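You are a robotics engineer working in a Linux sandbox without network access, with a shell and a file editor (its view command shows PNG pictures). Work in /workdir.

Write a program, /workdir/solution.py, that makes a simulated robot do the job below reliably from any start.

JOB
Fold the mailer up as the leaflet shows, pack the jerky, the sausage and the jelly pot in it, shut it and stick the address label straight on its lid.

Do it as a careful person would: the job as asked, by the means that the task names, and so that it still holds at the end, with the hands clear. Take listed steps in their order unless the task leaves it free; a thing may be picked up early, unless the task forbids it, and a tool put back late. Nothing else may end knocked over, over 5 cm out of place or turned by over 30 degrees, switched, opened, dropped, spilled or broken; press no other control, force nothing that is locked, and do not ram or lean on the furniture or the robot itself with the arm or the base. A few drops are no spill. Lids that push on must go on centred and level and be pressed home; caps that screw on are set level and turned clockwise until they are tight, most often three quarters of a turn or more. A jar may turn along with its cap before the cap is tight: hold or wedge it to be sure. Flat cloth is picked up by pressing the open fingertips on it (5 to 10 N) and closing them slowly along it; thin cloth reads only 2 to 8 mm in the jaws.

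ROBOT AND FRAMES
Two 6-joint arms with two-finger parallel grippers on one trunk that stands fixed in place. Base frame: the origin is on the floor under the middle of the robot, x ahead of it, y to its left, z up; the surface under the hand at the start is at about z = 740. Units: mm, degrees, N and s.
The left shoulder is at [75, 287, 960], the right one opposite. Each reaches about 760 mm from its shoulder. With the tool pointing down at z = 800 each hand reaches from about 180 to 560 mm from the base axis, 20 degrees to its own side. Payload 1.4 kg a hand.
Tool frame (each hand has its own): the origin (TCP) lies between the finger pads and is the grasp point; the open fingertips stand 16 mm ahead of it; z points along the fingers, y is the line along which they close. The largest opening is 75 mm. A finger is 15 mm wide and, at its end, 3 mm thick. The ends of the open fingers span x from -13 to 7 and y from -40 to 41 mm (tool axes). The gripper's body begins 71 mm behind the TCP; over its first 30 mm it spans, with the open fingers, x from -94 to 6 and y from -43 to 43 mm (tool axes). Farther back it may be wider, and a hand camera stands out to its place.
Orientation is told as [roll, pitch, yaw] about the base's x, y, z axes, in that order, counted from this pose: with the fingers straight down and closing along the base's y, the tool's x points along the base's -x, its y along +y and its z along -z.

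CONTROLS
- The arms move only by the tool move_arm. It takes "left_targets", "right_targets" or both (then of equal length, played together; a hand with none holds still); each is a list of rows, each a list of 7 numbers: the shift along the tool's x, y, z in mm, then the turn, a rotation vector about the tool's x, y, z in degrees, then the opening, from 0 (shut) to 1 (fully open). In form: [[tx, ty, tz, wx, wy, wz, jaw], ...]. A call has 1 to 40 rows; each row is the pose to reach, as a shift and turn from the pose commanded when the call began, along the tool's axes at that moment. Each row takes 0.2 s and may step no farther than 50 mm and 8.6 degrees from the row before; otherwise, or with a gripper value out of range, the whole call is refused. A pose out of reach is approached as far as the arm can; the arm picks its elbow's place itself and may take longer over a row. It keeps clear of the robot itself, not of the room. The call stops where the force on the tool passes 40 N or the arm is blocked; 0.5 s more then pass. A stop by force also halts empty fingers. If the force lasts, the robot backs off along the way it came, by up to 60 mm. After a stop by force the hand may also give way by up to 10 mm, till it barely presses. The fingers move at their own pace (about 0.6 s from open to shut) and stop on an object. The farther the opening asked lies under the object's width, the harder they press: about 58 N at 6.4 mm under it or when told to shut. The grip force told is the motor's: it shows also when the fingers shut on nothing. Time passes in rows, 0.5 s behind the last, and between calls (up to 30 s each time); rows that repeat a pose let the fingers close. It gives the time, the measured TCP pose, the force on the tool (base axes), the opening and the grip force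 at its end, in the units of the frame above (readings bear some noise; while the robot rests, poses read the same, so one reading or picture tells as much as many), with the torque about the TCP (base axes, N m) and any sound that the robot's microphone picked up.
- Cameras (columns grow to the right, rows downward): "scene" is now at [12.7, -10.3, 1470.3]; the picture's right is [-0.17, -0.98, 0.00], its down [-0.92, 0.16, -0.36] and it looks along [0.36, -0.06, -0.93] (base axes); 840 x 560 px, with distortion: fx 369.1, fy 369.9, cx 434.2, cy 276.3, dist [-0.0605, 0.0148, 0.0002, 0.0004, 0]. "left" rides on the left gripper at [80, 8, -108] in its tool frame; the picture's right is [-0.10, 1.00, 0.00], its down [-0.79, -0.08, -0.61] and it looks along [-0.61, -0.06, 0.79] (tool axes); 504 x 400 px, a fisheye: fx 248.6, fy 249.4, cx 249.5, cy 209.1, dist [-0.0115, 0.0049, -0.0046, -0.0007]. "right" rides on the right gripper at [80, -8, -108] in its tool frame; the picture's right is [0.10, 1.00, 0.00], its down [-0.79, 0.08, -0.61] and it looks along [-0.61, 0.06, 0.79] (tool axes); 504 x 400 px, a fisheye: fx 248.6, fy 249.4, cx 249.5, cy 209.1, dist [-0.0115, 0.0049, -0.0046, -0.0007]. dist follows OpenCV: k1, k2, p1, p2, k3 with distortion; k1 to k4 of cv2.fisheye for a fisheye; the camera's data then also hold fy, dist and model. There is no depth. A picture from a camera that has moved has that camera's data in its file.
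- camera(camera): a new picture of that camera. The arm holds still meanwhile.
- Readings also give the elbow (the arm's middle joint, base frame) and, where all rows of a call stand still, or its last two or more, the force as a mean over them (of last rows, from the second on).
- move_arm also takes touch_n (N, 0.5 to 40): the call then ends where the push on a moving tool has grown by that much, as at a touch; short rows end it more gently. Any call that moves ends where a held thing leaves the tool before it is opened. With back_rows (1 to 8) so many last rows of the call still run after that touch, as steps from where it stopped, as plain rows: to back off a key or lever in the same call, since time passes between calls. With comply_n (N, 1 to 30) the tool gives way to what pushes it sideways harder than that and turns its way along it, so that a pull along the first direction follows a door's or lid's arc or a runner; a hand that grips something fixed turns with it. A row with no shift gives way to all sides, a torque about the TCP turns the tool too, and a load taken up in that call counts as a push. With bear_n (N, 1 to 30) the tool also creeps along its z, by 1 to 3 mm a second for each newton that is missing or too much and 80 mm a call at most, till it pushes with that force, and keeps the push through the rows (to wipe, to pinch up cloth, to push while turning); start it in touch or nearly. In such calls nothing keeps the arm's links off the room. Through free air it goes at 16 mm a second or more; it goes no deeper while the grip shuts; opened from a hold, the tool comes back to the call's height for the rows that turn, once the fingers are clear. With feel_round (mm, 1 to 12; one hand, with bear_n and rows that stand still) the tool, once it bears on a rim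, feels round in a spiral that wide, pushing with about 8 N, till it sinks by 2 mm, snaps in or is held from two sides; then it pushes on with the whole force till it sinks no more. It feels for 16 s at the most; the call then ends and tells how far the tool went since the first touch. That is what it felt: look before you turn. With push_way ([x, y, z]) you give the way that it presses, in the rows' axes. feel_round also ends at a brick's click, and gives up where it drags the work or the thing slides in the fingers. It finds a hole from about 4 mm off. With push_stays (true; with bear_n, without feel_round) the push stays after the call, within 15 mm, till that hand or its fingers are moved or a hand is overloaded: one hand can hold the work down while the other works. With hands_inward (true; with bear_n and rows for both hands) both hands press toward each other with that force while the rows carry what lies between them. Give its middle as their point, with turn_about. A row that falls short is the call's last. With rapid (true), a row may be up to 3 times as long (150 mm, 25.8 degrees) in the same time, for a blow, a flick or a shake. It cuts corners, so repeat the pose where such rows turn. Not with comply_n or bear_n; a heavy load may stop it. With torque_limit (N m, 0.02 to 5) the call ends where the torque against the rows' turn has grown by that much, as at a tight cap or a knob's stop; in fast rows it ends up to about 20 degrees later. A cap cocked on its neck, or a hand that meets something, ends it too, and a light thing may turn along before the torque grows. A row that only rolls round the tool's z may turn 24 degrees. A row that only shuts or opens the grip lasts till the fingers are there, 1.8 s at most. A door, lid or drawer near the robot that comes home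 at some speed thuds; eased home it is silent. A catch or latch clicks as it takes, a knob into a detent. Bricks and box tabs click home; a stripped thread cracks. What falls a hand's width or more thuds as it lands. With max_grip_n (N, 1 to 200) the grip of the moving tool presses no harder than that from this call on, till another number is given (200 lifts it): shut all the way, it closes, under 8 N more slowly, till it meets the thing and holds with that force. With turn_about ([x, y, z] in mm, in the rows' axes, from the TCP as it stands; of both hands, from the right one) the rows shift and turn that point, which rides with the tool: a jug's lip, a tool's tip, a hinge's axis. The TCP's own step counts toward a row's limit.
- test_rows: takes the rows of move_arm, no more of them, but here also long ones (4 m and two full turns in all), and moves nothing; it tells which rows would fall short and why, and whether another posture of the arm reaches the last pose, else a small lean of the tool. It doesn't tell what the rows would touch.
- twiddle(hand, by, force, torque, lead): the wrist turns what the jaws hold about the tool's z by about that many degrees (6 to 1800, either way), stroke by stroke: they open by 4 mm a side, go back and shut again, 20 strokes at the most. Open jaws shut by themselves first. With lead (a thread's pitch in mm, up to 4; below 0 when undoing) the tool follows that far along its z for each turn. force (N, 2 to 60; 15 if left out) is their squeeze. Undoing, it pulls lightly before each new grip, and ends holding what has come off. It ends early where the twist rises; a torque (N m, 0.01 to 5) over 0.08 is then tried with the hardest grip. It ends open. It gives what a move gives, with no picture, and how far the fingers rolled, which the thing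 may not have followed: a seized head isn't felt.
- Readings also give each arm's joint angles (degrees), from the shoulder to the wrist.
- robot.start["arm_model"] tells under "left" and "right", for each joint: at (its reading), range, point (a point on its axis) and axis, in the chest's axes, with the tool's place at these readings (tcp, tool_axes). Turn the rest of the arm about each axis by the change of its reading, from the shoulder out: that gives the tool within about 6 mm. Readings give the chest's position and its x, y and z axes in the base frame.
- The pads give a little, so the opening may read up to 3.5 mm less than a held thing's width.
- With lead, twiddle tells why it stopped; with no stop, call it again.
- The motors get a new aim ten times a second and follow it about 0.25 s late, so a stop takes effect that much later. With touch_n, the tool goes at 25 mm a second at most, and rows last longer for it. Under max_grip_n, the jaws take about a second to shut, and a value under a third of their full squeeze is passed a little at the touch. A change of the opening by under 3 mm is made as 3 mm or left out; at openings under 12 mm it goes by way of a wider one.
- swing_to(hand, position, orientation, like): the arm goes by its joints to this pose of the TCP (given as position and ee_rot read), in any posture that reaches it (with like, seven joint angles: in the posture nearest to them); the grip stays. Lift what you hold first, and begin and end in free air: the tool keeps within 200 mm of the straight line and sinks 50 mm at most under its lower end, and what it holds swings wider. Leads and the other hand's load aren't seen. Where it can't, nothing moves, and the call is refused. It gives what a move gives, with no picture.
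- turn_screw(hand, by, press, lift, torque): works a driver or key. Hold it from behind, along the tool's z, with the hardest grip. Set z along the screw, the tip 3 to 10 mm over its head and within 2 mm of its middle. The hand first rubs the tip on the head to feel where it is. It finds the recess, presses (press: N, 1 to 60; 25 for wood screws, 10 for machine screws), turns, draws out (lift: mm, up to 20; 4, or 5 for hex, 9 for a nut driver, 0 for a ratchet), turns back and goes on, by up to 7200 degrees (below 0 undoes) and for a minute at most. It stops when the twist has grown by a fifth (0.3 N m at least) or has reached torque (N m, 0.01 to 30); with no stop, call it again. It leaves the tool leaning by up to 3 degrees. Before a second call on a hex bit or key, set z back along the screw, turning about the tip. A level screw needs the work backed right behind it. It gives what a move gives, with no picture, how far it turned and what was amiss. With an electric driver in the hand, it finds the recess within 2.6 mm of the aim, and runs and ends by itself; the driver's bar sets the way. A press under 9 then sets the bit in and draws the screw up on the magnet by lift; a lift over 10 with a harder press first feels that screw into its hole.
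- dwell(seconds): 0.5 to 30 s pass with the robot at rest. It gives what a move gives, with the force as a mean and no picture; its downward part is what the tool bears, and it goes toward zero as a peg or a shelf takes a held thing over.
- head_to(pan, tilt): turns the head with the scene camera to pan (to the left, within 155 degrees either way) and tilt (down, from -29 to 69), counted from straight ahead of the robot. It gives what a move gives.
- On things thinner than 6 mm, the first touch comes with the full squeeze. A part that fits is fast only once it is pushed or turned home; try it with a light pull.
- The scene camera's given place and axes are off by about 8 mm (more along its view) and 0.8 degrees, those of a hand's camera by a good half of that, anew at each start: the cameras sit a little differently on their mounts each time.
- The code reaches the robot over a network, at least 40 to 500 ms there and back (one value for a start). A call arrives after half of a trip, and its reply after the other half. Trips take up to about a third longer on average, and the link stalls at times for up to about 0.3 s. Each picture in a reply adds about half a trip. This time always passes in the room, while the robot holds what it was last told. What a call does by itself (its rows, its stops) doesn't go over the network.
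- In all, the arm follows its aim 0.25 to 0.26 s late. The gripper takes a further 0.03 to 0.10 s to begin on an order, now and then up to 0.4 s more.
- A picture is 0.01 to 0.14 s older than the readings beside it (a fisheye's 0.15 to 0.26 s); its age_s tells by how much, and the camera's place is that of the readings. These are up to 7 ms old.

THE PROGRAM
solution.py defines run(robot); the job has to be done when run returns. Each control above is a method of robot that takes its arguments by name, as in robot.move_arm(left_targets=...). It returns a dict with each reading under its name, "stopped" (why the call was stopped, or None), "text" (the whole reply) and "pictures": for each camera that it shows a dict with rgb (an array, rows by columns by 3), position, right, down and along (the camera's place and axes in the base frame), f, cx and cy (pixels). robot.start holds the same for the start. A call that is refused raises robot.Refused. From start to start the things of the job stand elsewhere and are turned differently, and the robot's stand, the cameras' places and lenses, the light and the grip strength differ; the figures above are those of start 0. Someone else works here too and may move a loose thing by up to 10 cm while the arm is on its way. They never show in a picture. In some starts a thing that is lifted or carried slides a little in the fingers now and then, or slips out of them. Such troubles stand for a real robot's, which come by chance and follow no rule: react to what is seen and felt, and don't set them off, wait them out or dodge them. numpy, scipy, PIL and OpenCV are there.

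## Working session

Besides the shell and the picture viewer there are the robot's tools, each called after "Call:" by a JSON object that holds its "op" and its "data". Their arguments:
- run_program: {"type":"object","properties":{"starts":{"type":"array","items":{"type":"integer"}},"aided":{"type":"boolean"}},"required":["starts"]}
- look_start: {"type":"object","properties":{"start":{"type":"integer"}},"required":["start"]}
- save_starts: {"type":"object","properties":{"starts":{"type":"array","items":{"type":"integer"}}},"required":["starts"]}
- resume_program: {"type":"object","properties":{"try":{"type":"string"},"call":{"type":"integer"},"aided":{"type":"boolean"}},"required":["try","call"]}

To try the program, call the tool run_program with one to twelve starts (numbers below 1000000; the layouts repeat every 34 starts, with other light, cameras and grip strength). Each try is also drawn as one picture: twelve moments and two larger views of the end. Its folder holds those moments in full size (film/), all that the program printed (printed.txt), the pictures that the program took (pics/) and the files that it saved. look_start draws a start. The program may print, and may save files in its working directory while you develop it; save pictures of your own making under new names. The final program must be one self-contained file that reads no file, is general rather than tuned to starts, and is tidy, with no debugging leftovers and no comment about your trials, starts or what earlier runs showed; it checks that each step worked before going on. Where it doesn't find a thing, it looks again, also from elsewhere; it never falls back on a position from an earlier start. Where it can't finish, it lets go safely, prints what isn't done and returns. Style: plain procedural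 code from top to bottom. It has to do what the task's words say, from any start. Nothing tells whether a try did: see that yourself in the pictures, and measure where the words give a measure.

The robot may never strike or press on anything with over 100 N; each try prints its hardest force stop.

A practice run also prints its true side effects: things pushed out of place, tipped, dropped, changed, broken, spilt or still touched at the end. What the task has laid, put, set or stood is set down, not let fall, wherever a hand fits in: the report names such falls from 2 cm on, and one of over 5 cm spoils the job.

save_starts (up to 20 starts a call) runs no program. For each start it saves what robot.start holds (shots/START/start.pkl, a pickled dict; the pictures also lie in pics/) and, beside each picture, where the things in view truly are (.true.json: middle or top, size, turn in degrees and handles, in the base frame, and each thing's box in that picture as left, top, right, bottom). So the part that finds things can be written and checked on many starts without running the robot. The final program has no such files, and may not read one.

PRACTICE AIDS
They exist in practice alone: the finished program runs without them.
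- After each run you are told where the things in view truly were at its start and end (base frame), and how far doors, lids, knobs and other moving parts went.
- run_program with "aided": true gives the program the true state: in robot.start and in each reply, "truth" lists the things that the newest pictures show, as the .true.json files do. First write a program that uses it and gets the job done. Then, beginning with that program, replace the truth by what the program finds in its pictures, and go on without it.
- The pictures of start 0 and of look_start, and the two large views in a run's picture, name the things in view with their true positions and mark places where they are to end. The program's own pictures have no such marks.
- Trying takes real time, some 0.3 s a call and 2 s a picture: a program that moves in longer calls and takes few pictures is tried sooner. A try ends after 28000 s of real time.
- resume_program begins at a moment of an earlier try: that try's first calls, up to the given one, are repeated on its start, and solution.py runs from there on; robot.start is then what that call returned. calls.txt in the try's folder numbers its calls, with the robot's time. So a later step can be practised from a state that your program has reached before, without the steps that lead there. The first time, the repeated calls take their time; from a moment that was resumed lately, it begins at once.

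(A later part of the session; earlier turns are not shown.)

```bash
cd /workdir; cat src/4_fold.py
```

```text
# ---------------------------------------------------------------- lifting flat panels

def hold_down(hand, point, R, bias):
    """Press the floor on the table with shut fingertips."""
    travel(hand, tip(point + 110 * Z, R, 0))
    touch = tip(point + 4 * Z, R)
    move(hand, tip(point + 25 * Z, R), step=25)
    move(hand, touch, lean(hand, touch, -4 * Z), step=8)
    spot = vec(*point[:2], where(hand)[2])
    if spot[2] > TABLE_Z + 12:
        raise Failure(f'the {hand} hand did not get down to the floor of the mailer')
    for force in (19, 15, 12):
        if not move(hand, lean(hand, tip(spot, R), bias - force * Z), step=6):
            break


def toward_robot(way):
    across = np.cross(Z, way)
    return across if across[0] < 0 else -across


def lifter(hand, edge, way, radius):
    """What a hand needs to swing a panel up: its free edge, the way to its hinge and how far that is."""
    camera_side = toward_robot(way)
    return SimpleNamespace(hand=hand, edge=edge, way=way, radius=radius, camera_side=camera_side, ground=0, shift=0,
                           face=3 * np.sign(frame(-Z, camera_side)[:, 1] @ way))


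def at_edge(lift, ahead, height, push=0, up=0, tilt=-8, back=0):
    """Shut fingertips, flat side first, `ahead` of where the edge lay; `back` leans the hand toward the robot."""
    R = rot(np.cross(Z, lift.camera_side), back) @ tilted(lift.way, tilt, lift.camera_side)
    pose = tip(lift.edge + ahead * lift.way + (lift.ground + height) * Z, R, 0, y=lift.face)
    return lean(lift.hand, pose, push * lift.way + up * Z)


def on_arc(lift, angle, reach, force=0, push=0, tilt=45, back=0, under=2):
    """Fingertips on the panel's underside, `reach` from its hinge; `push` is a force toward the hinge."""
    c, s = cos_sin(angle)
    return at_edge(lift, lift.shift + lift.radius - reach * c - under * s, reach * s + under * (.75 - c),
                   push * c + force * s, force * c - push * s, tilt, back)


def got_to(lift):
    offset = where(lift.hand, vec(0, lift.face, TIP[2])) - lift.edge
    return offset @ lift.way, offset[2] - lift.ground


def creep_to_edge(lift, aim):
    """The fingertips would stick on the table, so they float just over it until the edge stops them."""
    height = 1.5
    move(lift.hand, at_edge(lift, aim - 4, height + 3), at_edge(lift, aim, height), step=6)
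    for _ in range(14):
        ahead, over = got_to(lift)
        if aim - ahead > 12 or ahead > 9:
            break
        height += np.clip(1 - over, -1, 1)
        aim += 3.5 * (abs(1 - over) < .7 or aim - ahead > 6)
        move(lift.hand, at_edge(lift, ahead, height, .17 * (aim - ahead)))
    ahead = got_to(lift)[0]
    move(lift.hand, *[at_edge(lift, ahead, 0, 1.5, -2.5)] * 2, at_edge(lift, ahead, 0, 2.8, -1), step=4)
    lift.shift = np.clip(got_to(lift)[0], -8, 8)


def hook(lift, first_lift, crease):
    """Get the fingertips under the free edge of a flat panel and lift it by 20 degrees.

    The edge is first raised by friction and let go, which leaves a gap under it for the second
    go. `crease` is the force that bends it.
    """
    hand = lift.hand
    travel(hand, at_edge(lift, -18, 90))
    move(hand, at_edge(lift, -18, 15), step=25)
    move(hand, at_edge(lift, -16, 3), at_edge(lift, -16, 0, 0, -3), step=8)
    lift.ground += np.clip(got_to(lift)[1], -5, 5)
    move(hand, at_edge(lift, -16, 5))
    creep_to_edge(lift, -12)
    move(hand, *(at_edge(lift, lift.shift, first_lift + more, 2.8, 2.2) for more in (-1, 0)), step=3)
    move(hand, at_edge(lift, lift.shift - 12, first_lift + 2), step=10)
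    creep_to_edge(lift, lift.shift - 10)
    firm, yielding = max(2.8, crease), 10 if crease > 3 else 20
    arc = [on_arc(lift, angle, lift.radius, 1 + crease * min(1, angle / yielding), 2.8 if angle < 5 else firm, tilt, under=0)
           for angle, tilt in ((1, 0), (2, 10), (3, 20), (4, 30), (6, 40), (8, 45), (12, 45), (16, 45), (20, 45))]
    move(hand, *arc[:6], step=5)
    move(hand, *arc[6:], step=8)


# ---------------------------------------------------------------- front and back wall

def overbend(lift, start, tilt, force):
    """Bend a wall far over, until its ears meet the sides with this force, so that it springs back to upright."""
    follow(lift.hand, [on_arc(lift, angle, 56, tilt=tilt) for angle in (*np.arange(start, 140, 8), 143)], 22)
    for angle in np.arange(146, 163, 2):
        follow(lift.hand, [on_arc(lift, angle, 56, tilt=tilt)], 26)
        c, s = cos_sin(angle)
        if felt(lift.hand) @ (s * lift.way + c * Z) > force:
            break
    dwell(20)
    move(lift.hand, on_arc(lift, 130, 56, 4, tilt=tilt), on_arc(lift, 105, 56, 2, tilt=tilt),
         on_arc(lift, 75, 56, tilt=tilt), on_arc(lift, 25, 56, tilt=55), step=15)


def look_at_walls(**expected):
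    """Look with both hands aside. Bending a wall far over also bends its ears and the lid back."""
    ranges = {'front': (0, 110), 'back': (0, 110), 'lid': (-70, 50)}
    ranges.update({f'{side} {wall} ear': (-50, 130) for side in SIDE for wall in ('front', 'back')})
    park('left', 'right')
    look('left', 'right', **{name: (expected.get(name, S.box[name]), *limits) for name, limits in ranges.items()
                             if name in ('front', 'back') or S.box[PANELS[name][0]] > 30})


def fold_front_wall():
    for _ in range(6):
        way = box_way(0, 1, 0)
        lift = lifter('right', box_point(25, -131, 0), way, 69)
        hold_down('left', box_point(25, 25, 0), tilted(-way, 30, toward_robot(way)), -2.5 * way)
        if S.box['front'] < 25:
            hook(lift, 4, 4.5)
            move('right', on_arc(lift, 30, 66, 4, 3), on_arc(lift, 45, 58, 4, 1),
                 *(on_arc(lift, angle, 55, 4.5) for angle in (60, 75, 85)), step=8)
            look('right', front=(75, 0, 110))
        else:
            travel('right', on_arc(lift, 45, 160))
            move('right', on_arc(lift, 8, 95), on_arc(lift, 12, 60), on_arc(lift, S.box['front'] - 10, 56), step=15)
        if S.box['front'] >= 25:
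            overbend(lift, S.box['front'] + 10, 45, 12)
            S.box['front'] = 85
        move('right', on_arc(lift, 20, 110), on_arc(lift, 45, 160), step=25)
        lift_off('left')
        look_at_walls()
        if S.box['front'] > 72:
            return
    raise Failure('the front wall could not be folded up')


def fold_back_wall():
    """The lid is lifted by its flap; the fingertips then slide down it to the back wall."""
    for _ in range(6):
        way = box_way(0, -1, 0)
        lift = lifter('left', box_point(0, 313, 0), way, 251)
        hold_down('right', box_point(0, -24, 0), tilted(-way, 10, toward_robot(way)), -2.5 * way)
        if S.box['back'] + S.box['lid'] < 30:
            hook(lift, 35, 1.3)
            move('left', on_arc(lift, 22, 240, 1.5, 1, 60), on_arc(lift, 24, 212, 1.5, 1, 70), on_arc(lift, 28, 172, 2, 1, 70),
                 on_arc(lift, 40, 160, 2, 0, 68), on_arc(lift, 55, 150, 2, 0, 66), on_arc(lift, 70, 140, 2, 0, 65), step=15)
            move('left', on_arc(lift, 68, 100, 2, 0, 65), on_arc(lift, 66, 56, 3, 1, 65), on_arc(lift, 85, 56, 5, 0, 60), step=12)
            look('left', back=(80, 0, 110), lid=(0, -40, 40))
        else:
            travel('left', on_arc(lift, 20, 290, tilt=55))
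            move('left', on_arc(lift, 14, 255, tilt=62), on_arc(lift, 18, 130, tilt=65), on_arc(lift, 25, 56, tilt=58), step=20)
        if S.box['back'] >= 25:
            overbend(lift, S.box['back'] + 5, 52, 18)
            S.box.update(back=80, lid=-30)
        move('left', on_arc(lift, 20, 130, tilt=65), on_arc(lift, 20, 255, tilt=62), step=20)
        lift_off('right')
        look_at_walls()
        if S.box['back'] > 68:
            return
    raise Failure('the back wall could not be folded up')


def carrying_poses(hand, heading, goal):
    """Poses that pinch the front wall and slide the mailer toward `goal`, as far as the hand reaches."""
    start = vec(S.box['x'], S.box['y'], S.box['yaw'])
    change = vec(*(goal[:2] - start[:2]), wrap(goal[2] - start[2]))
    along = 35 * np.sign(box_way(1, 0, 0) @ vec(-.5, SIDE[hand], 0)) * (abs(change[2]) > 25)
    poses = []
    for x, y, yaw in np.linspace(start, start + change, 13):
        p, R, _ = tip(vec(x, y, TABLE_Z) + rot(Z, yaw) @ vec(along, -63, 38), frame(-Z, rot(Z, yaw + heading) @ X))
        if min(ease(hand, (p + height * Z, R)) for height in (0, 70)) < 5:
            break
        poses.append(((p, R, None), {'x': x, 'y': y, 'yaw': yaw}))
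    return hand, poses


def carry_to(spot):
    """Slide the mailer to a spot by its front wall, in as many bites as it takes."""
    for _ in range(6):
        if is_at(spot, 12, 5):
            return
        hands = ('right', 'left') if S.box['yaw'] < -50 else ('right',)
        hand, route = max((carrying_poses(hand, heading, vec(*S.spots[spot])) for hand in hands for heading in (0, 180)),
                          key=lambda option: len(option[1]))
        if len(route) < 2:
            break
        (p, R, _), away = route[0][0], box_way(0, -7, 0)
        travel(hand, (p + away + 70 * Z, R, 60))
        move(hand, (p + away + 12 * Z, R, None), (p, R, None), step=20)
        jaws(hand, 0, 30)
        move(hand, *(pose for pose, _ in route[1:]), step=15)
        jaws(hand, 45)
        lift_off(hand, height=70)
        S.box.update(route[-1][1])
        look_at_walls()
    raise Failure('the mailer could not be brought into place')


# ---------------------------------------------------------------- the sides

EAR_ANGLES = (-35, 0, 45, 90, 150)
# At these angles of an ear: the bearing of the wrist from the fingertips, the tilt, the camera's bearing,
# and how far from the hinge and how high the fingertips touch.
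EAR_HAND = {'front': ((-58, -58, -42, -10, 12), (20, 39, 45, 48, 44), (-15, -35, -55, -55, -20), [45] * 5, [13] * 5),
            'back': ((12, 11, 4, -25, -40), (53, 53, 55, 56, 61), (-80, -77, -80, -110, -128),
                     (45, 45, 45, 39, 36), (13, 13, 13, 13, 25))}


def hold_floor(side):
    s = -SIDE[side]
    R = rot(box_way(1, 0, 0), 23) @ tilted(box_way(s, 0, 0), 8, box_way(0, -1, 0))
    hold_down(OTHER[side], box_point(-45 * s, -14, 0), R, box_way(s, 0, 0))


def on_ear(side, wall, angle, off=(0, 0, 0)):
    """Fingertips low down on an ear's outer face; `off` shifts them outward, away from the floor and up."""
    s, e = -SIDE[side], 1 if wall == 'back' else -1
    (c, n), (ce, ne) = cos_sin(S.box[wall]), cos_sin(angle)
    up, inward = vec(0, e * c, n), vec(0, -e * n, c)
    bearing, tilt, camera, reach, height = (np.interp(angle, EAR_ANGLES, values) for values in EAR_HAND[wall])
    outward, camera_side = (box_way(*(rot(Z, turn) @ X * (s, 1, 1))) for turn in (bearing - off[0] / 4, camera))
    point = vec(97.5 * s, 61.5 * e, 1.5) + height * up + reach * (ce * s * X + ne * inward) + vec(s, e, 1) * off
    return against(box_point(*point), box_way(*(ce * inward - ne * s * X)), tilted(-outward, tilt, camera_side))


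def fold_ear(side, wall):
    """Push an ear round until it nearly lies against its wall; it springs back to square."""
    start = np.clip(S.box[f'{side} {wall} ear'] - 22, -55, 60)
    off = (55, 8, 4) if wall == 'back' and start < 40 else (0, 0, 0)
    travel(side, on_ear(side, wall, start, np.add(off, (0, 0, 100))))
    move(side, on_ear(side, wall, start, off), on_ear(side, wall, start), step=20)
    follow(side, [on_ear(side, wall, angle) for angle in (*np.arange(start + 15, 145, 15), 152, 152)], 4)
    dwell(8)
    move(side, *(on_ear(side, wall, angle) for angle in (130, 100, 75, 55)), step=15)
    move(side, on_ear(side, wall, 55, (45, 0, 10)), on_ear(side, wall, 55, (55, 0, 100)), step=25)


def behind_wing(side, back, lid, off=0, x=105):
    """Fingertips `off` behind the lid's wing, with back wall and lid at these angles."""
    s = -SIDE[side]
    (c, n), (cl, nl) = cos_sin(back), cos_sin(back + lid)
    point, normal = box_point(x * s, 61.5 + 69 * c + 80 * cl, 1.5 + 69 * n + 80 * nl), box_way(0, -nl, cl)
    return against(point - off * normal, normal, tilted(unit(box_way(-s, .15, 0)), 66, box_way(0, -1, 0)))


def right_back_wall(side):
    """Push the lid forward until the back ear stands on the floor, and on, so that it weighs less on the wall."""
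    start = S.box['back'], S.box['lid']
    p, R, _ = behind_wing(side, *start, 30, 180)
    travel(side, (p + 40 * Z, R, 0))
    move(side, (p, R, 0), behind_wing(side, *start, 30), step=20)
    follow(side, [behind_wing(side, *angles) for angles in (*np.linspace(start, (92, 12), 7), (92, 12))], 3)
    dwell(4)
    move(side, behind_wing(side, 85, -10), behind_wing(side, 85, -10, 20), behind_wing(side, 85, -10, 20, 180), step=12)
    lift_off(side, height=40)
    S.box.update(back=85, lid=-10)


def right_front_wall(side):
    s = -SIDE[side]
    R = rot(box_way(1, 0, 0), 10) @ tilted(box_way(-s, 0, 0), 20, box_way(-s, -.7, 0))

    def at(y, z, force=0):
        return lean(side, tip(box_point(80 * s, y, z), R, 0), box_way(0, force, 0))

    travel(side, at(-105, 110))
    move(side, at(-105, 45), at(-80, 45), at(-64, 45, 1.5), step=15)
    move(side, at(-95, 50), at(-95, 110), step=20)
    S.box['front'] = 85


def raise_side(side):
    """Stand the side's outer and inner wall up as one; the fingertips stay behind the inner wall."""
    s = -SIDE[side]
    for _ in range(5):
        lift = lifter(side, box_point(246 * s, -8, 0), box_way(-s, 0, 0), 145)
        hook(lift, 20, 1.8)
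        move(side, *(on_arc(lift, angle, reach, force, push, tilt, np.interp(angle, (20, 75), (0, 25))) for angle, reach, force, push, tilt in (
            (30, 138, 1.5, 1, 50), (45, 125, 1.5, 0, 50), (60, 118, 1.5, 0, 45), (75, 118, 2, 0, 45), (88, 118, 2, 0, 45))), step=12)
        look(side, **{side + '_outer': (75, 0, 100), side + '_top': (8, 0, 40), side + '_inner': (8, 0, 40)})
        if S.box[side + ' outer'] > 40:
            p, R, _ = on_arc(lift, 90, 122)
            return in_box(p + R @ TIP)[0] * s - 105.8
    raise Failure(f'the {side} side could not be lifted')


def rolling(side, shift, angle, tilt, force, gap):
    """The inner of the open fingers on the inner wall, which has come over by this angle in all."""
    s, (c, n) = -SIDE[side], cos_sin(angle)
    inward = box_way(-s, 0, 0)
    R = rot(box_way(1, 0, 0), np.interp(angle, (150, 225), (25, 35))) @ tilted(inward, tilt, box_way(0, -1, 0))
    finger = np.sign(R[:, 1] @ inward) * gap / 2
    x = np.interp(angle, (90, 180, 270), (100.9, 98.5, 94)) + 50 * c + np.interp(angle, (90, 180, 270), (4, 2, 1.5)) * n
    z = np.interp(angle, (180, 270), (74, 70)) + 50 * n - 2 * c
    point = box_point(s * (shift + x), np.interp(angle, (150, 225), (-8, 22)), z)
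    return lean(side, tip(point, R, gap, y=finger), force * (inward * n + Z * c), vec(0, finger, TIP[2]))


def roll_over(side, shift):
    """Bend the inner wall over the ears with one finger, while the other keeps the outer wall up."""
    move(side, *(rolling(side, shift, 90, 45, 2.5, gap) for gap in range(0, 76, 15)), step=10)
    move(side, *(rolling(side, shift, *stage) for stage in (
        (105, 42, 4, 75), (120, 36, 4, 75), (135, 28, 4, 75), (150, 18, 4, 75), (165, 8, 4, 75), (185, 0, 4, 72))), step=10)


def regain_side(side):
    """Get the jaws back astride a side that has sprung open."""
    s = -SIDE[side]

    def at(x, z, tilt, gap, force=0):
        R = rot(box_way(1, 0, 0), 25) @ tilted(box_way(-s, 0, 0), tilt, box_way(0, -1, 0))
        finger = np.sign(R[:, 1] @ box_way(s, 0, 0)) * gap / 2
        return lean(side, tip(box_point(s * x, 0, z), R, gap, y=finger), box_way(-s * force, 0, 0))

    travel(side, at(185, 110, 45, OPEN))
    move(side, at(185, 35, 45, OPEN), at(140, 35, 45, OPEN, 1), at(104, 45, 45, OPEN, 3), at(104, 55, 20, 62, 3), step=12)


def astride(side, shift, height, gap, down=0, outward=0, pitch=45):
    """Both fingers down along the double wall; at the full pitch the crook of the hand lies on its top."""
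    s = -SIDE[side]
    point = box_point(s * (shift + 97.5 + max(gap - 10, 0) / 2 * (outward > 0)), pitch - 10, height)
    pose = tip(point, rot(box_way(1, 0, 0), pitch) @ frame(-Z, box_way(0, -1, 0)), gap)
    return lean(side, lean(side, pose, -down * Z, vec(8, 0, -65)), box_way(s * outward, 0, 0))


def lock_side(side, shift):
    """Squeeze the walls together and press the tabs into their slots."""
    move(side, *(rolling(side, shift, angle, 0, force, gap) for angle, force, gap in (
        (200, 3, 62), (212, 3, 52), (225, 2, 44), (240, 1, 34), (250, 1, 30))), step=6)
    for height in (12, 16):  # the top must be free to rise while the tabs sweep over the floor
        move(side, astride(side, shift, height, 30, pitch=35), step=5)
        jaws(side, 0)
        if jaw_gap(side) < 15:
            break
    jaws(side, 14)
    move(side, astride(side, shift, 18, 14, 3), step=5)
    for _ in range(3):
        jaws(side, 0)
        move(side, astride(side, shift, 18, 0, 15, 5), step=6)
        move(side, astride(side, shift, 18, 20, 15, 5))
        move(side, astride(side, shift, 18, 20, 20, 4), step=8)
        if S.clicks >= 2:
            break
        move(side, astride(side, shift, 22, 14, 2), step=8)
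    move(side, astride(side, shift, 25, 35), step=8)
    move(side, astride(side, shift, 115, 35), step=20)


def wall_ranges():
    return {'front': (S.box['front'], 50, 100), 'back': (S.box['back'], 50, 100), 'lid': (S.box['lid'], -70, 50)}


def right_walls(side):
    """The ears of a wall that leans outward stand too high for a side to roll over them."""
    if 'back' not in S.fixed:
        right_back_wall(side)
        right_front_wall(side)
        look(side, **wall_ranges())


def fold_ears(side):
    carry_to('right' if side == 'right' else 'rest')
    hold_floor(side)
    for _ in range(4):
        undone = [wall for wall in ('front', 'back') if S.box[f'{side} {wall} ear'] < 78]
        if not undone:
            break
        for wall in undone:
            fold_ear(side, wall)
        look(side, **{f'{side} {wall} ear': (85, -50, 110) for wall in ('front', 'back')}, **wall_ranges())
    else:
        raise Failure(f'the {side} ears could not be folded in')
    right_walls(side)


def fold_side(side):
    """Roll a side over its ears until its tabs are heard to click in and it is seen to stand."""
    shift = raise_side(side)
    roll_over(side, shift)
    for _ in range(4):
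        S.clicks = 0
        lock_side(side, shift)
        lift_off(OTHER[side])
        park('left', 'right')
        locked = {side + ' ' + part: 90 for part in ('outer', 'top', 'inner', 'front ear', 'back ear')}
        S.box.update(locked, front=88, back=88)
        look('left', 'right', lid=(S.box['lid'], -70, 50), **{side + '_outer': (90, 20, 95)})
        if S.clicks and S.box[side + ' outer'] > 75:
            S.fixed.update(locked, front=88, back=88)
            return S.box.update(S.fixed)
        look('left', 'right', **wall_ranges(), **{side + '_outer': (50, 20, 95), side + '_top': (40, 10, 100), side + '_inner': (70, 30, 120)})
        hold_floor(side)
        right_walls(side)
        regain_side(side)
        shift = 0
    raise Failure(f'the {side} side could not be locked')
```

```bash
cd /workdir; cat src/5_pack.py src/6_close.py src/7_label.py src/9_run.py; cat dev/harness.py
```

```text
# ---------------------------------------------------------------- packing

PACKING = {'sausage': (8, 3), 'jerky': (-11, 3), 'jelly pot': (-10, 23)}  # y in the mailer, height of the foot


def over_mailer(R, y):
    """The left hand's way in over the side wall, clear of the lid, with its fingertips 125 mm up."""
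    return [tip(box_point(*point), R) for point in ((-190, -60, 130), (0, -50, 130), (0, y - 8, 115))]


def push_sausage_back(R):
    def at(y, z, force=0, gap=0):
        return lean('left', tip(box_point(0, y, z), R, gap), box_way(0, force, 0))

    move('left', at(8, 55, gap=None), at(-15, 55, gap=None), at(-25, 55), at(-25, 55), at(-28, 22), step=15)
    move('left', at(-10, 20, 1), at(19, 20, 1.5), at(19, 20, 2.5), step=6)
    move('left', at(5, 25), step=15)


def put_in(name, R):
    """Set the food in the left hand down in the mailer; tells whether it was still held then."""
    y, foot = PACKING[name]
    camera_side = in_box(box_point(0, 0, 0) + R[:, 0])
    R = rot(Z, 180 - np.degrees(np.arctan2(camera_side[1], camera_side[0]))) @ R
    way_in = over_mailer(R, y)
    travel('left', way_in[0])
    if not holds(name):
        return False
    move('left', *way_in[1:], holding_pose(name, box_point(0, y, foot), R, 45))
    over, down = (holding_pose(name, box_point(0, y, foot), R, lift) for lift in (45, 1))
    trail = (where('left') - over[0] - R @ TIP) * (1, 1, 0)
    move('left', (down[0] - .7 * trail, R, None), step=10)
    held = holds(name)
    jaws('left', THINGS[name].size[1] + 9)
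    if name == 'sausage':
        push_sausage_back(R)
    move('left', tip(box_point(0, y, 80), R), step=15)
    move('left', *way_in[::-1])
    return held


def lies_in_mailer(name):
    x, y, _ = in_box(S.things[name].place)
    return abs(x) < 92 and abs(y) < 60


def pack(name):
    for _ in range(6):
        choice = pick(name, lambda: grasps(name, (0, 10, 20))[:1])
        if not choice:
            set_aside(name, room_from([rectangle(box_point(0, 0, 0), S.box['yaw'], 440, 500)]))
            continue
        done = put_in(name, choice[0])
        jaws('left', OPEN)
        park('left')
        look('left')
        if done or locate(name) and lies_in_mailer(name):
            return S.packed.append(name)
    raise Failure(f'the {name} could not be packed')


# ---------------------------------------------------------------- shutting the lid

LID_HINGE = vec(0, 62.5, 70.7)
LID_LENGTH = 119


def lid_opening():
    return 180 - S.box['back'] - S.box['lid']


def lid_axes(opening):
    """The way along the lid and the way its inner face looks, when it stands open by this angle."""
    c, s = cos_sin(opening)
    return vec(0, -c, s), vec(0, -s, -c)


def both_hands(pose, stages, **options):
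    move_hands({hand: [pose(hand, *stage) for stage in stages] for hand in SIDE}, **options)


def look_at_lid(**expected):
    ranges = {'lid': (-60, 95), 'flap': (-10, 120), 'left wing': (-10, 110), 'right wing': (-10, 110)}
    S.box.update({name.replace('_', ' '): angle for name, angle in expected.items()})
    park('left', 'right')
    look('left', 'right', **{name: (S.box[name], *limits) for name, limits in ranges.items()})


def pinching_wing(hand, opening, fold, gap, back=0):
    """Jaws on both faces of a wing that is folded by this angle."""
    s = -SIDE[hand]
    c, n = cos_sin(fold)
    along, inward = lid_axes(opening)
    point = LID_HINGE + 90 * s * X + 72 * along + 36 * (c * s * X + n * inward)
    along, inward = lid_axes(min(opening, 102 - gap / 15))
    out = c * s * X + n * inward
    z = -unit(along + out)
    return tip(box_point(*(point - back * z)), frame(box_way(*z), box_way(*out)), gap)


def crease_wings():
    """Bend the wings past square, one at a time, as the hands would meet between them."""
    for _ in range(4):
        opening, folds = lid_opening(), {hand: S.box[hand + ' wing'] for hand in SIDE}
        if min(folds.values()) > 50:
            return
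        for hand in SIDE:
            travel(hand, pinching_wing(hand, opening, folds[hand], OPEN, 55))
        move_hands({hand: [pinching_wing(hand, opening, folds[hand], OPEN)] for hand in SIDE}, step=15)
        move_hands({hand: [pinching_wing(hand, opening / 2 + 51, folds[hand], 40), pinching_wing(hand, 102, folds[hand], 8)]
                    for hand in SIDE}, step=10)
        move_hands({hand: [(None, None, 0)] for hand in SIDE}, max_grip_n=30)
        move_hands({hand: [pinching_wing(hand, 102, fold, 0) for fold in np.linspace(folds[hand], 88, 4)] for hand in SIDE},
                   step=10, turn=6)
        for first in SIDE:
            move_hands({hand: [pinching_wing(hand, 102, 118 if hand == first else 66, 0)] for hand in SIDE}, step=10, turn=6)
            dwell(2)
        both_hands(pinching_wing, [(102, 64, 0)], step=15)
        move_hands({hand: [(None, None, 40)] for hand in SIDE}, max_grip_n=200)
        both_hands(pinching_wing, [(102, 64, 40, 55)], step=15)
        both_hands(lambda hand: (box_point(-230 * SIDE[hand], 0, 210), None, None), [()])
        look_at_lid(left_wing=63, right_wing=63)
    raise Failure('the wings of the lid could not be folded in')


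def pinching_flap(opening, fold, slope, gap, back=0):
    """The left jaws on both faces of the tuck flap; `slope` is theirs, counted like the lid's opening."""
    z = -.866 * lid_axes(slope)[0] + .5 * X
    point = LID_HINGE - 15 * X + LID_LENGTH * lid_axes(opening)[0] + 30 * lid_axes(opening - fold)[0]
    return tip(box_point(*(point - back * z)), frame(box_way(*z), box_way(-1, 0, 0)), gap)


def crease_flap():
    for _ in range(4):
        opening, fold = lid_opening(), S.box['flap']
        if fold > 48:
            return
        slope = min(70, opening - fold)
        travel('left', pinching_flap(min(opening, 105), fold, min(50, slope), OPEN, 50))
        move('left', pinching_flap(opening, fold, slope, OPEN, 50), pinching_flap(opening, fold, slope, OPEN), step=15)
        move('left', pinching_flap(opening / 2 + 55, fold / 2 + 10, slope / 2 + 40, 40), pinching_flap(110, 25, 80, 8), step=10)
        jaws('left', 0, 30)
        move('left', pinching_flap(110, 50, 50, 0), pinching_flap(113, 80, 25, 0), pinching_flap(122, 110, 6, 0), step=10, turn=6)
        dwell(5)
        move('left', pinching_flap(116, 65, 50, 0), step=15)
        jaws('left', 40)
        move('left', pinching_flap(116, 65, 50, 40, 60), (box_point(-230, -40, 230), None, None), step=15)
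        look_at_lid(flap=62)
    raise Failure('the tuck flap could not be folded in')


def steering_wing(hand, opening, fold, reach, gap, force=0, drag=0, off=0, up=0):
    """One open finger presses a wing inward, `reach` from its hinge, while the other drives the lid."""
    s = -SIDE[hand]
    (c, n), (along, inward) = cos_sin(fold), lid_axes(opening)
    out, push = c * s * X + n * inward, c * inward - n * s * X
    R = rot(box_way(1, 0, 0), np.interp(opening, (30, 100), (38, 5))) @ rot(Z, 16 * s) @ \
        tilted(box_way(-s, 0, 0), 32, box_way(-s, 0, 0))
    point = LID_HINGE + s * (90 + off) * X + np.interp(opening, (40, 80), (80, 68)) * along + reach * out - 2 * push + up * Z
    pose = tip(box_point(*point), R, gap, x=6, y=np.sign(R[:, 1] @ box_way(*inward)) * (gap / 2 + 1.5))
    return lean(hand, pose, box_way(*(force * push + drag * inward)))


def enter_wings():
    """Lower the lid with the wings held in, so far that they stay caught between the side walls."""
    opening = max(lid_opening(), 78)
    for hand in SIDE:
        travel(hand, steering_wing(hand, opening, 62, 46, 70, off=70))
    both_hands(steering_wing, [(opening, 62, 46, 70, 0, 0, 10), (opening - 2, 75, 46, 68, 1),
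                               (opening - 6, 90, 45, 58, 1.5), (opening - 8, 104, 43, 50, 2)], step=10)
    both_hands(steering_wing, [stage for stage in (
        (90, 104, 42, 48, 2, .4), (75, 103, 40, 46, 2, .7), (60, 103, 38, 44, 2, 1), (48, 102, 36, 42, 1.8, 1),
        (32, 96, 34, 42, 1.5, 1.2)) if stage[0] < opening - 8], step=10)
    both_hands(steering_wing, [(24, 91, 24, 28, .5, 1.8)], step=8)
    dwell(4)
    both_hands(steering_wing, [(36, 88, 26, 40), (46, 88, 34, 60, 0, 0, 25), (46, 88, 34, 60, 0, 0, 70, 30)], step=10)
    look_at_lid(lid=40, left_wing=88, right_wing=88)


def over_flap(opening, fold, force=0, slope=None, gap=None, on_lid=False, up=0):
    """The left jaws astride the ridge of lid and flap. Without a gap they hold the flap at this fold."""
    (along, inward), (flap_along, flap_inward) = lid_axes(opening), lid_axes(opening - fold)
    front = LID_HINGE + LID_LENGTH * along + 40 * flap_along - 2 * flap_inward
    back = LID_HINGE + (LID_LENGTH - 40) * along - 2 * inward
    across, gap = (vec(0, *cos_sin(slope)), gap) if gap else (unit(back - front), np.linalg.norm(back - front))
    middle = back - across * gap / 2 if on_lid else front + across * gap / 2
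    R = frame(box_way(.45, across[2], -across[1]), box_way(-1, 0, 0))
    return lean('left', tip(box_point(*(middle + vec(-10, 0, up))), R, gap, x=6), -force * Z)


def tuck_flap():
    """Squeeze the flap in so that it clears the front wall, and press the lid home."""
    opening, fold = lid_opening(), S.box['flap']
    low = max(40, opening - 8)
    travel('left', over_flap(opening, fold - 10, 0, 10, OPEN, up=30), 210)
    move('left', over_flap(opening, fold - 10, 0, 10, OPEN), step=10)
    follow('left', [over_flap(angle, bend, 0, 8, gap) for angle, bend, gap in zip(
        np.linspace(opening, low, 5), np.linspace(fold + 5, 112, 5), (75, 75, 75, 68, 60))], 5)
    follow('left', [over_flap(angle, 118) for angle in (low, *np.arange(low - 6, 40, -8), 38, 33, 28)] + [over_flap(22, 112)], 5)
    move('left', over_flap(19, 100, 3.5, 25, 50, True), over_flap(16, 100, 3.5, 12, 72, True), step=10)
    move('left', over_flap(0, 90, 4, 12, 72, True), over_flap(0, 90, 10, 12, 72, True), step=8)
    dwell(10)
    move('left', over_flap(0, 90, 0, 12, 72, True, 10), over_flap(0, 90, 0, 12, 72, True, 130), step=20)
    look_at_lid(lid=90, flap=89, left_wing=89, right_wing=89)


def raise_lid(opening):
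    """Lift the lid by a fingertip under its flap."""
    R = tilted(box_way(1, 0, 0), 65, box_way(0, -1, 0))

    def under(angle, aside=0, force=0, down=0):
        point = LID_HINGE + LID_LENGTH * lid_axes(angle)[0] + 48 * lid_axes(angle - S.box['flap'])[0]
        return lean('left', tip(box_point(*(point - vec(64 + aside, 0, down))), R, 0), force * Z)

    start = lid_opening()
    travel('left', under(start, 90, down=28), 130)
    move('left', under(start, down=28), *(under(angle, force=1.5) for angle in np.linspace(start, opening, 5)), step=10)
    dwell(3)
    move('left', under(opening - 20, down=15), under(opening - 20, 90, down=15), step=15)
    look_at_lid(lid=100 - opening)


def shut_lid():
    for _ in range(10):
        opening, wings_in = lid_opening(), min(S.box['left wing'], S.box['right wing']) > 72
        if opening < 8 and S.box['flap'] > 75:
            S.fixed.update({'back': 90, 'lid': 91, 'flap': 89, 'left wing': 89, 'right wing': 89})
            return S.box.update(S.fixed)
        if opening < 36:
            raise_lid(62)
        elif opening < 60 or opening < 85 and wings_in:
            tuck_flap()
        else:
            enter_wings()
    raise Failure('the lid could not be shut')


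# ---------------------------------------------------------------- the label

LABEL_SPOT = vec(25, 0, 69)  # on the lid, beside the print
LABEL_REACH = 68  # of the held label beyond the fingertips
LABEL_DROOP = 5
LABELLING_X = 460


def push_mailer_away():
    """The hand that lays the label needs room before the mailer. Two fingertips push it there and square it."""
    way = rot(Z, 3) @ X
    for _ in range(4):
        lack, wall = LABELLING_X - S.box['x'], box_point(0, -68, 25)
        if lack < 15 and S.box['yaw'] > -93:
            return

        def at(ahead, up=0, force=0):
            return lean('left', tip(wall + ahead * way + up * Z, tilted(way, 8, -way), 70), force * way)

        lack = np.clip(lack - 22, 0, 70)
        travel('left', at(-30, 85))
        move('left', at(-30), at(0, 0, 2), at(lack, 0, 2.5), step=12)
        move('left', at(lack - 25, 5), at(lack - 25, 85), step=20)
        S.box['x'], S.box['y'], _ = box_point(0, 0, 0) + (lack + 22) * way
        park('left')
        look('left')


def label_grip(way, point, tilt, swing, camera, gap):
    """The right hand's lower fingertip at `point`. The plane between the jaws dips toward `way`; the hand swings in it."""
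    R = tilted(way, tilt, camera * np.cross(Z, way))
    upward = np.sign(R[2, 1])
    return tip(point, rot(upward * R[:, 1], swing) @ R, gap, y=-upward * gap / 2)


def taking_poses(grip, shift=0):
    """Under the label's free end, up with it between the jaws, and off its backing."""
    way = label_way()
    end = S.things['label'].place + THINGS['label'].face * Z - 42 * way + shift
    return [label_grip(way, end + ahead * way + height * Z, *grip, gap) for ahead, height, gap in (
        (-12, 40, 45), (-12, -12, 45), (13, -20, 45), (13, -10, 45), (11, -2, 45), (13, 6, 45),
        *((13, 6, gap) for gap in range(40, -1, -5)), (13, 6, 0), (18, 20, 0), (26, 40, 0), (30, 65, 0), (30, 78, 0))]


def laying_poses(grip, aside=0):
    """The label's far end onto the lid, the rest after it, and the fingers out from under it."""
    (c, s), reach, far = cos_sin(50), LABEL_REACH, 42
    return [label_grip(box_way(0, 1, 0), box_point(*(LABEL_SPOT + (aside, far - back, height))), tilt, *grip[1:], gap)
            for back, height, tilt, gap in (
                (reach * s, reach * c + 35, 50, 0), (reach * s, reach * c + 12, 50, 0), (reach * s, reach * c, 50, 0),
                (reach * .88, 30, 55, 0), (reach * .95, 16, 58, 0), (reach * .98, 7, 60, 0),
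                (reach * .98, 7, 60, 8), (reach * .98, 7, 60, 16), (92, 7, 60, 16), (100, 70, 45, 16))]


def showing_pose(grip):
    return label_grip(box_way(0, 1, 0), box_point(25, -20, 150), 75, *grip[1:], 0)


def best_grip(shift=0):
    """The ease, in taking and laying, of the best tilt, swing and camera's side for the label; and those."""
    options = []
    for grip in ((tilt, swing, camera) for tilt in (45, 40, 35) for swing in range(-45, 46, 15) for camera in (1, -1)):
        room = min(12, *(ease('right', pose) for pose in [*taking_poses(grip, shift), showing_pose(grip), *laying_poses(grip)]))
        options.append((3 * room + grip[0] - .3 * abs(grip[1]), room, grip))
    return max(options)[1:]


def take_label():
    """Peel the label off its feeder; gives the grip, or None if the feeder had been moved."""
    before = locate('label').place
    _, grip = best_grip()
    travel('right', taking_poses(grip)[0], 130)
    seen = find_thing(take_picture('right'), 'label', before, 60)
    if not seen or np.linalg.norm(seen.place - before) > 15:
        return None
    S.things['label'] = seen
    poses = taking_poses(grip)
    move('right', *poses[1:3], step=10)
    move('right', *poses[3:], step=4)
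    return grip


def held_label(grip):
    """Show the label to the scene camera: how far it is turned and lies to the left in the jaws, or None."""
    travel('right', showing_pose(grip), 150)
    view = take_picture('scene')
    p, R = true_pose('right', read_joints('right'), S.errors['right'])
    upward, fingertips = R[:, 1] * np.sign(R[2, 1]), p + R @ TIP
    along = rot(upward, -grip[1]) @ R[:, 2]
    plane = np.column_stack([along, np.cross(upward, along), upward]) @ rot(Y, LABEL_DROOP)
    layers, middle = [colour(view, 'white')], fingertips + (LABEL_REACH - 42) * plane[:, 0]
    _, middle, turn = match(view, layers, label_stencil, middle, 24, range(-40, 41, 5), 3, plane)
    score, middle, turn = match(view, layers, label_stencil, middle, 6, turn + np.arange(-5, 5.1, .5), 1, plane)
    return (turn, (middle - fingertips) @ plane @ rot(Z, turn) @ Y) if score > .35 else None


def press_label(y, gap):
    """The left fingertips over the label and pressing on it: shut on its middle line, or open near its edges."""
    way = box_way(0, 1, 0) if gap else box_way(1, 0, 0)
    point, R = box_point(*(LABEL_SPOT + y * Y)), tilted(way, 35, -way)
    return tip(point + 12 * Z, R, gap), lean('left', tip(point, R, gap), -6 * Z)


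def lay_label(grip):
    """Lay the label on the lid, true to its edges, and pin it while the fingers leave; tells whether it was held."""
    held = held_label(grip)
    if not held:
        return False
    turn, aside = held
    poses = laying_poses((grip[0], grip[1] - turn, grip[2]), aside)
    move('right', *poses[:2], step=10)
    move('right', *poses[2:6], step=4)
    over, down = press_label(15, 0)
    travel('left', (over[0] + 50 * Z, *over[1:]))
    move('left', over, down, step=10)
    move('right', *poses[6:9], step=3)
    move('right', poses[9], step=15)
    move('left', over, step=10)
    return True


def stick_label():
    push_mailer_away()
    for _ in range(4):
        grip = take_label()
        laid = grip and lay_label(grip)
        park('right')
        if laid:
            break
    else:
        raise Failure('the label could not be brought to the lid')
    for gap, rows in ((0, (0, -18, -36, 36)), (40, (36, 18, 0, -18, -36))):
        for y in rows:
            over, down = press_label(y, gap)
            move('left', over, step=20)
            move('left', down, down, over, step=10)
    lift_off('left', height=60)
    park('left')
    view = look('left', 'right')[0]
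    label = find_thing(view, 'label', box_point(*LABEL_SPOT), 60, LABEL_SPOT[2] - THINGS['label'].face)
    if not label or abs(wrap(2 * (label.turn - S.box['yaw'] - 90))) > 10:
        raise Failure('the label is not seen to lie straight on the lid')


# ---------------------------------------------------------------- the job

STEPS = (
    ('finding the blank', calibrate),
    ('making room', make_room),
    ('laying out the blank', lay_out_blank),
    ('folding up the front wall', fold_front_wall),
    ('folding up the back wall', fold_back_wall),
    ('turning', lambda: carry_to('right')),
    ('folding in the right ears', lambda: fold_ears('right')),
    ('locking the right side', lambda: fold_side('right')),
    ('folding in the left ears', lambda: fold_ears('left')),
    ('locking the left side', lambda: fold_side('left')),
    ('packing the sausage', lambda: pack('sausage')),
    ('packing the jerky', lambda: pack('jerky')),
    ('packing the jelly pot', lambda: pack('jelly pot')),
    ('folding in the wings of the lid', crease_wings),
    ('folding in the tuck flap', crease_flap),
    ('shutting the lid', shut_lid),
    ('sticking the label on', stick_label),
)


def begin(robot):
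    S.robot, S.reply = robot, robot.start
    S.command = {hand: (*read_pose(hand), min(OPEN, jaw_gap(hand))) for hand in SIDE}
    S.errors = {'scene': np.zeros(6), 'left': np.zeros(15), 'right': np.zeros(15)}
    S.adrift, S.things, S.packed, S.fixed, S.clicks = set(SIDE), {}, [], {}, 0


def let_go():
    """Set down a food that the left hand may hold, and take both hands away."""
    if S.command['left'][2] == 0 and jaw_gap('left') > 25:
        p, R, _ = commanded('left')
        move('left', (p - Z * (where('left')[2] - TABLE_Z - 8), R, None), step=5, touch_n=8)
    move_hands({hand: [(None, None, np.clip(jaw_gap(hand) + 15, 35, OPEN))] for hand in SIDE})
    lift_off(*SIDE)
    park(*SIDE)


def run(robot):
    begin(robot)
    for number, (_, step) in enumerate(STEPS):
        try:
            step()
        except Failure as failure:
            print(f'Stopped: {failure}. Not done:', ', '.join(name for name, _ in STEPS[number:]))
            with suppress(Failure):
                let_go()
            return
    print('The mailer is folded, packed, shut and labelled.')
import sys,os,glob,pickle,time,traceback; sys.path.insert(0,'/workdir/dev')
import numpy as np, cv2, main
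from main import *
np.set_printoptions(precision=1,suppress=True,linewidth=200)
SH={'front':('front wall','F'),'back':('back wall','B'),'lid':('lid','lid'),'flap':('tuck flap','tf')}
for s in('left','right'):
    for a,b,c in(('front ear','front ear','fe'),('back ear','back ear','be'),('wing','lid wing','w'),('outer','outer wall','o'),('top','wall top','t'),('inner','inner wall','i')): SH[f'{s} {a}']=(f'{s} {b}',s[0]+c)
H=SimpleNamespace(n=0,truth={},now={},last={},verbose=0,dump=0,k=0)
def tang(n):
    t=H.now.get('mailer '+SH[n][0]); return t['now'] if t else None
def changes():
    o=[]; m=H.now.get('mailer')
    if m:
        v=(*m['centre'],m['yaw'],m['tilt'])
        if np.abs(np.subtract(v,H.last.get('M',0))).max()>1.5: H.last['M']=v; o.append('M%.0f,%.0f,%.0f y%.0f t%.0f'%(v[0],v[1],v[2]-741,v[3],v[4]))
    for n in SH:
        a=tang(n)
        if a is not None and abs(a-H.last.get(n,0))>1.4: H.last[n]=a; o.append(f'{SH[n][1]}={a:.0f}')
    for n in FOODS+('address label','label feeder'):
        t=H.now.get(n)
        if t and n not in getattr(S,'packed',()):
            v=(*t['centre'],t['yaw'],t['tilt'])
            if np.abs(np.subtract(v,H.last.get(n,0))).max()>2: H.last[n]=v; o.append(n[:5]+'%.0f,%.0f,%.0f y%.0f t%.0f'%(v[0],v[1],v[2]-740,v[3],v[4]))
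    return ' '.join(o)
def caller():
    f=[x for x in traceback.extract_stack() if x.filename.endswith('main.py') and x.name not in('call','send','move','move_hands','jaws','dwell','take_picture','travel','park','look','follow','lift_off','both_hands','<listcomp>')]
    return f'{f[-1].name[:12]}:{f[-1].lineno}' if f else ''
class Spy:
    def __init__(s,r): s.r=r; s.start=r.start; s.Refused=r.Refused
    def __getattr__(s,n):
        def f(**k):
            r=getattr(s.r,n)(**k); H.n+=1
            if r.get('truth') is not None: H.now={t['name']:t for t in r['truth']}; H.truth.update(H.now)
            c=changes(); x=[f'{k}:{r[k]}'[:150] for k in r if 'out of reach' in k or k=='heard']+([f"STOP {r['stopped']}"[:110]] if r.get('stopped') else [])
            if (c and n!='camera') or x or (H.verbose and n=='move_arm'):
                hs=[h for h in SIDE if h+'_targets' in k]; old=S.reply; t=''
                if hs and hasattr(S,'box'):
                    S.reply=r; t=' '.join(f"{h[0]}{in_box(where(h)).round().astype(int)}g{jaw_gap(h):.0f}".replace('  ',' ') for h in hs); S.reply=old
                print(f"  {H.n} {caller()} {c}",t,*x)
            elif c: print(f"  {H.n} seen {c}")
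            return r
        return f
def overlay(v,lines=True):
    im=v.rgb[...,::-1].copy(); g=np.log(.45)/np.log(np.clip(np.median(im)/255,.1,.8)); im=(255*(im/255.)**min(1,g)).astype(np.uint8)
    im=cv2.resize(im,None,fx=2,fy=2,interpolation=cv2.INTER_CUBIC); uv=project(v,card_points(S.box)[0])*2+.5
    for p in np.split(uv,RIM_ENDS)*lines: cv2.polylines(im,[(p*16).astype(np.int32)],True,(0,255,0),1,cv2.LINE_AA,4)
    return im
_look=main.look
def look(*a,**k):
    t0=time.process_time(); before=dict(S.box); V=_look(*a,**k); m=H.truth.get('mailer'); o=''
    if m:
        T={n:(H.truth.get('mailer '+SH[n][0]) or {}).get('now') for n in SH}
        o=f"err {S.box['x']-m['centre'][0]:.1f},{S.box['y']-m['centre'][1]:.1f},{wrap(S.box['yaw']-m['yaw']):.1f} "+' '.join(f"{SH[n][1]}={S.box[n]:.0f}/{T[n]:.0f}" for n in SH if T[n] is not None and (abs(S.box[n]-T[n])>3 or (n.replace(' ','_') in k or n in k) and abs(T[n]-before[n])>3))
    else: o=f"{S.box['x']:.0f},{S.box['y']:.0f},{S.box['yaw']:.0f} "+' '.join(f"{SH[n][1]}={S.box[n]:.0f}" for n in SH if abs(S.box[n]-before[n])>3)
    print(f"  {H.n} LOOK {caller()} d{disagreement(V[0]):.3f} {time.process_time()-t0:.1f}s",o)
    est=dict(S.box)
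    if H.cheat:
        for n in SH:
            if tang(n) is not None or SH[n][0] and H.truth.get('mailer '+SH[n][0]): S.box[n]=H.truth['mailer '+SH[n][0]]['now']
    if H.dump: pickle.dump(dict(before=before,after=est,a=a,k=k,table=S.table,truth=dict(H.truth),views=[{x:y for x,y in vars(v).items() if not(isinstance(y,np.ndarray) and y.ndim==2 and y.size>9)} for v in V]),open(f'look{H.n:04d}.pkl','wb'))
    return V
main.look=look
_ft=main.find_thing
def find_thing(view,name,*a,**k):
    f=_ft(view,name,*a,**k); t=H.now.get('address label' if name=='label' else name)
    print(f"  {H.n} find {name} {view.camera}",f and f"{f.score:.2f} "+(f"err {(f.place-t['centre'])[:2]} {wrap(2*(f.turn-t['yaw']-90*(name=='label')))/2*(name!='jelly pot'):.0f}" if t else f"{f.place[:2]} {f.turn}")); return f
main.find_thing=find_thing
_hl=main.held_label
def held_label(g):
    r=_hl(g); print('  held',g,r); return r
main.held_label=held_label
_felt=main.felt
def felt(h,*a):
    f=_felt(h,*a); print('  felt',(f@rot(Z,S.box['yaw'])).round(1),in_box(where(h)).round()); return f
main.felt=felt
def key(r): return vec(r['time'],sum(r['left_position']),sum(r['right_position']),sum(r['left_ee_rot']),sum(r['right_ee_rot']))
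def drive(robot,stop=99,verbose=0,dump=1,steps=None,after=None,cheat=0):
    begin(Spy(robot)); k=0; out=sys.stdout; t00=time.time(); log=[]
    if robot.start['time']>0:
        d=lambda f:np.abs((vec(*map(float,os.path.basename(f)[:-4].split('_')))-key(robot.start))*[.5,3,3,3,3]).sum()-1e-5*(os.path.getmtime(f)-time.time())
        f=min(glob.glob('/workdir/dev/ck2/*.pkl'),key=d); a,b=pickle.load(open(f,'rb')); vars(S).update(a); vars(H).update(b); k=H.k; print('checkpoint',round(d(f),1),k,H.n)
    H.verbose=verbose; H.cheat=cheat; H.dump=dump; steps=steps or main.STEPS
    sys.stdout=open('log.txt','w')
    try:
        for i in range(k,len(steps)+1):
            H.k=i
            if i: pickle.dump(({k:v for k,v in vars(S).items() if k not in('robot','reply')},vars(H)),open('/workdir/dev/ck2/%.1f_%.1f_%.1f_%.1f_%.1f.pkl'%tuple(key(S.reply)),'wb'))
            log.append(f'{i}@{H.n}')
            if i>=min(stop,len(steps)): break
            print(f"== {i} {steps[i][0]} call {H.n} t{S.reply['time']:.0f} real {time.time()-t00:.0f}"); steps[i][1]()
        if after: after()
    except Failure as e: print('FAILURE',e); log.append(f'FAILURE {e}')
    except Exception: traceback.print_exc(file=sys.stdout); log.append(traceback.format_exc()[-500:])
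    finally: sys.stdout.close(); sys.stdout=out
    print(*log,f'real {time.time()-t00:.0f}s')
```

```bash
cd /workdir; ls runs | tail -12; tail -30 runs/087_start22/log.txt; tail -25 runs/087_start22/calls.txt | cut -c1-200; cat dev/log.sh; cat dev/t36.py
```

```text
081_start4
082_start4
083_start4
084_start4
085_start1
085_start17
085_start2
085_start22
085_start31
085_start9
086_start22
087_start22
  498 roll_over:1453 lt=98 li=12 l[-88 -11 60]g72
  499 lock_side:1480 li=58 l[-90 23 28]g30
  500 lock_side:1483 li=61 l[-89 28 19]g30
  501 lock_side:1484 M385,-34,0 y-96 t0 lt=74 li=107 l[-96 28 19]g9
  502 lock_side:1487 lt=80 li=100 l[-96 27 16]g14
  503 lock_side:1488 lt=90 li=89 l[-95 33 19]g14 heard:click, click
  511 fold_side:1536 B=89 l[-374 -70 223]g75
  517 LOOK fold_side:1539 d0.000 1.0s err 2.6,4.9,0.7 
== 10 packing the sausage call 517 t926 real 130
  520 find sausage left 0.72 err [1. 6.] 0
  524 pick:981 sausa393,470,57 y-176 t1 l[-502 -41  50]g36
  525 put_in:1576 sausa340,160,134 y85 t1 l[-191 -61 126]g36
  526 put_in:1579 sausa386,-36,60 y85 t1 l[ 2 6 55]g36
  527 put_in:1582 sausa388,-35,21 y85 t0 l[ 1 7 15]g36
  530 push_sausage:1566 M389,-35,0 y-96 t0 sausa430,-39,21 y84 t1 l[ 4 29 23]g0
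  538 LOOK pack:1606 d0.000 0.2s err 3.2,5.0,0.8 
== 11 packing the jerky call 538 t966 real 173
  544 find jerky left 0.44 err [-13.  13.] 0
  546 find jerky scene 0.53 err [0. 9.] -0
  552 find jerky left 0.43 err [-13.  13.] -2
  554 find jerky scene 0.52 err [1. 8.] 0
  560 find jerky left 0.45 err [-13.  14.] 1
  562 find jerky scene 0.52 err [0. 9.] 0
  568 find jerky left 0.44 err [-13.  14.] -0
  570 find jerky scene 0.52 err [0. 9.] 0
  576 find jerky left 0.44 err [-12.  13.] -0
  578 find jerky scene 0.53 err [0. 9.] 0
  584 find jerky left 0.45 err [-12.  14.] -0
  586 find jerky scene 0.52 err [0. 9.] 0
FAILURE the jerky could not be packed
562 1025.9 s camera
563 1031.2 s move_arm
564 1034.1 s move_arm
565 1037.5 s move_arm
566 1039.3 s move_arm
567 1040.4 s dwell
568 1040.5 s camera
569 1045.5 s move_arm
570 1045.6 s camera
571 1050.9 s move_arm
572 1053.8 s move_arm
573 1057.2 s move_arm
574 1059.0 s move_arm
575 1060.1 s dwell
576 1060.2 s camera
577 1065.2 s move_arm
578 1065.3 s camera
579 1070.6 s move_arm
580 1073.6 s move_arm
581 1077.2 s move_arm
582 1079.0 s move_arm
583 1080.1 s dwell
584 1080.2 s camera
585 1085.3 s move_arm
586 1085.4 s camera
#!/bin/bash
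d=$(ls -d /workdir/runs/${1}* | sort | tail -1); echo $d; cat $d/log.txt
from clr import *
import pickle
L=pickle.load(open('layouts.pkl','rb'))
S.packed=[]
for s,d in L.items():
    vars(S).update(d)
    for n in FOODS:
        t=S.things[n]; r=t.place-shoulder('left'); dist=np.hypot(*r[:2]); rel=abs(wrap(2*(t.turn-np.degrees(np.arctan2(r[1],r[0]))))/2)
        a=len(grasps(n,(0,10,20))); b=len(grasps(n,(0,10,20,30,40,50,-10,-20,-30)))
        if a==0 or dist>500 or dist<200: print(s,n,t.place[:2],'dist %.0f rel %.0f'%(dist,rel),a,b)
```

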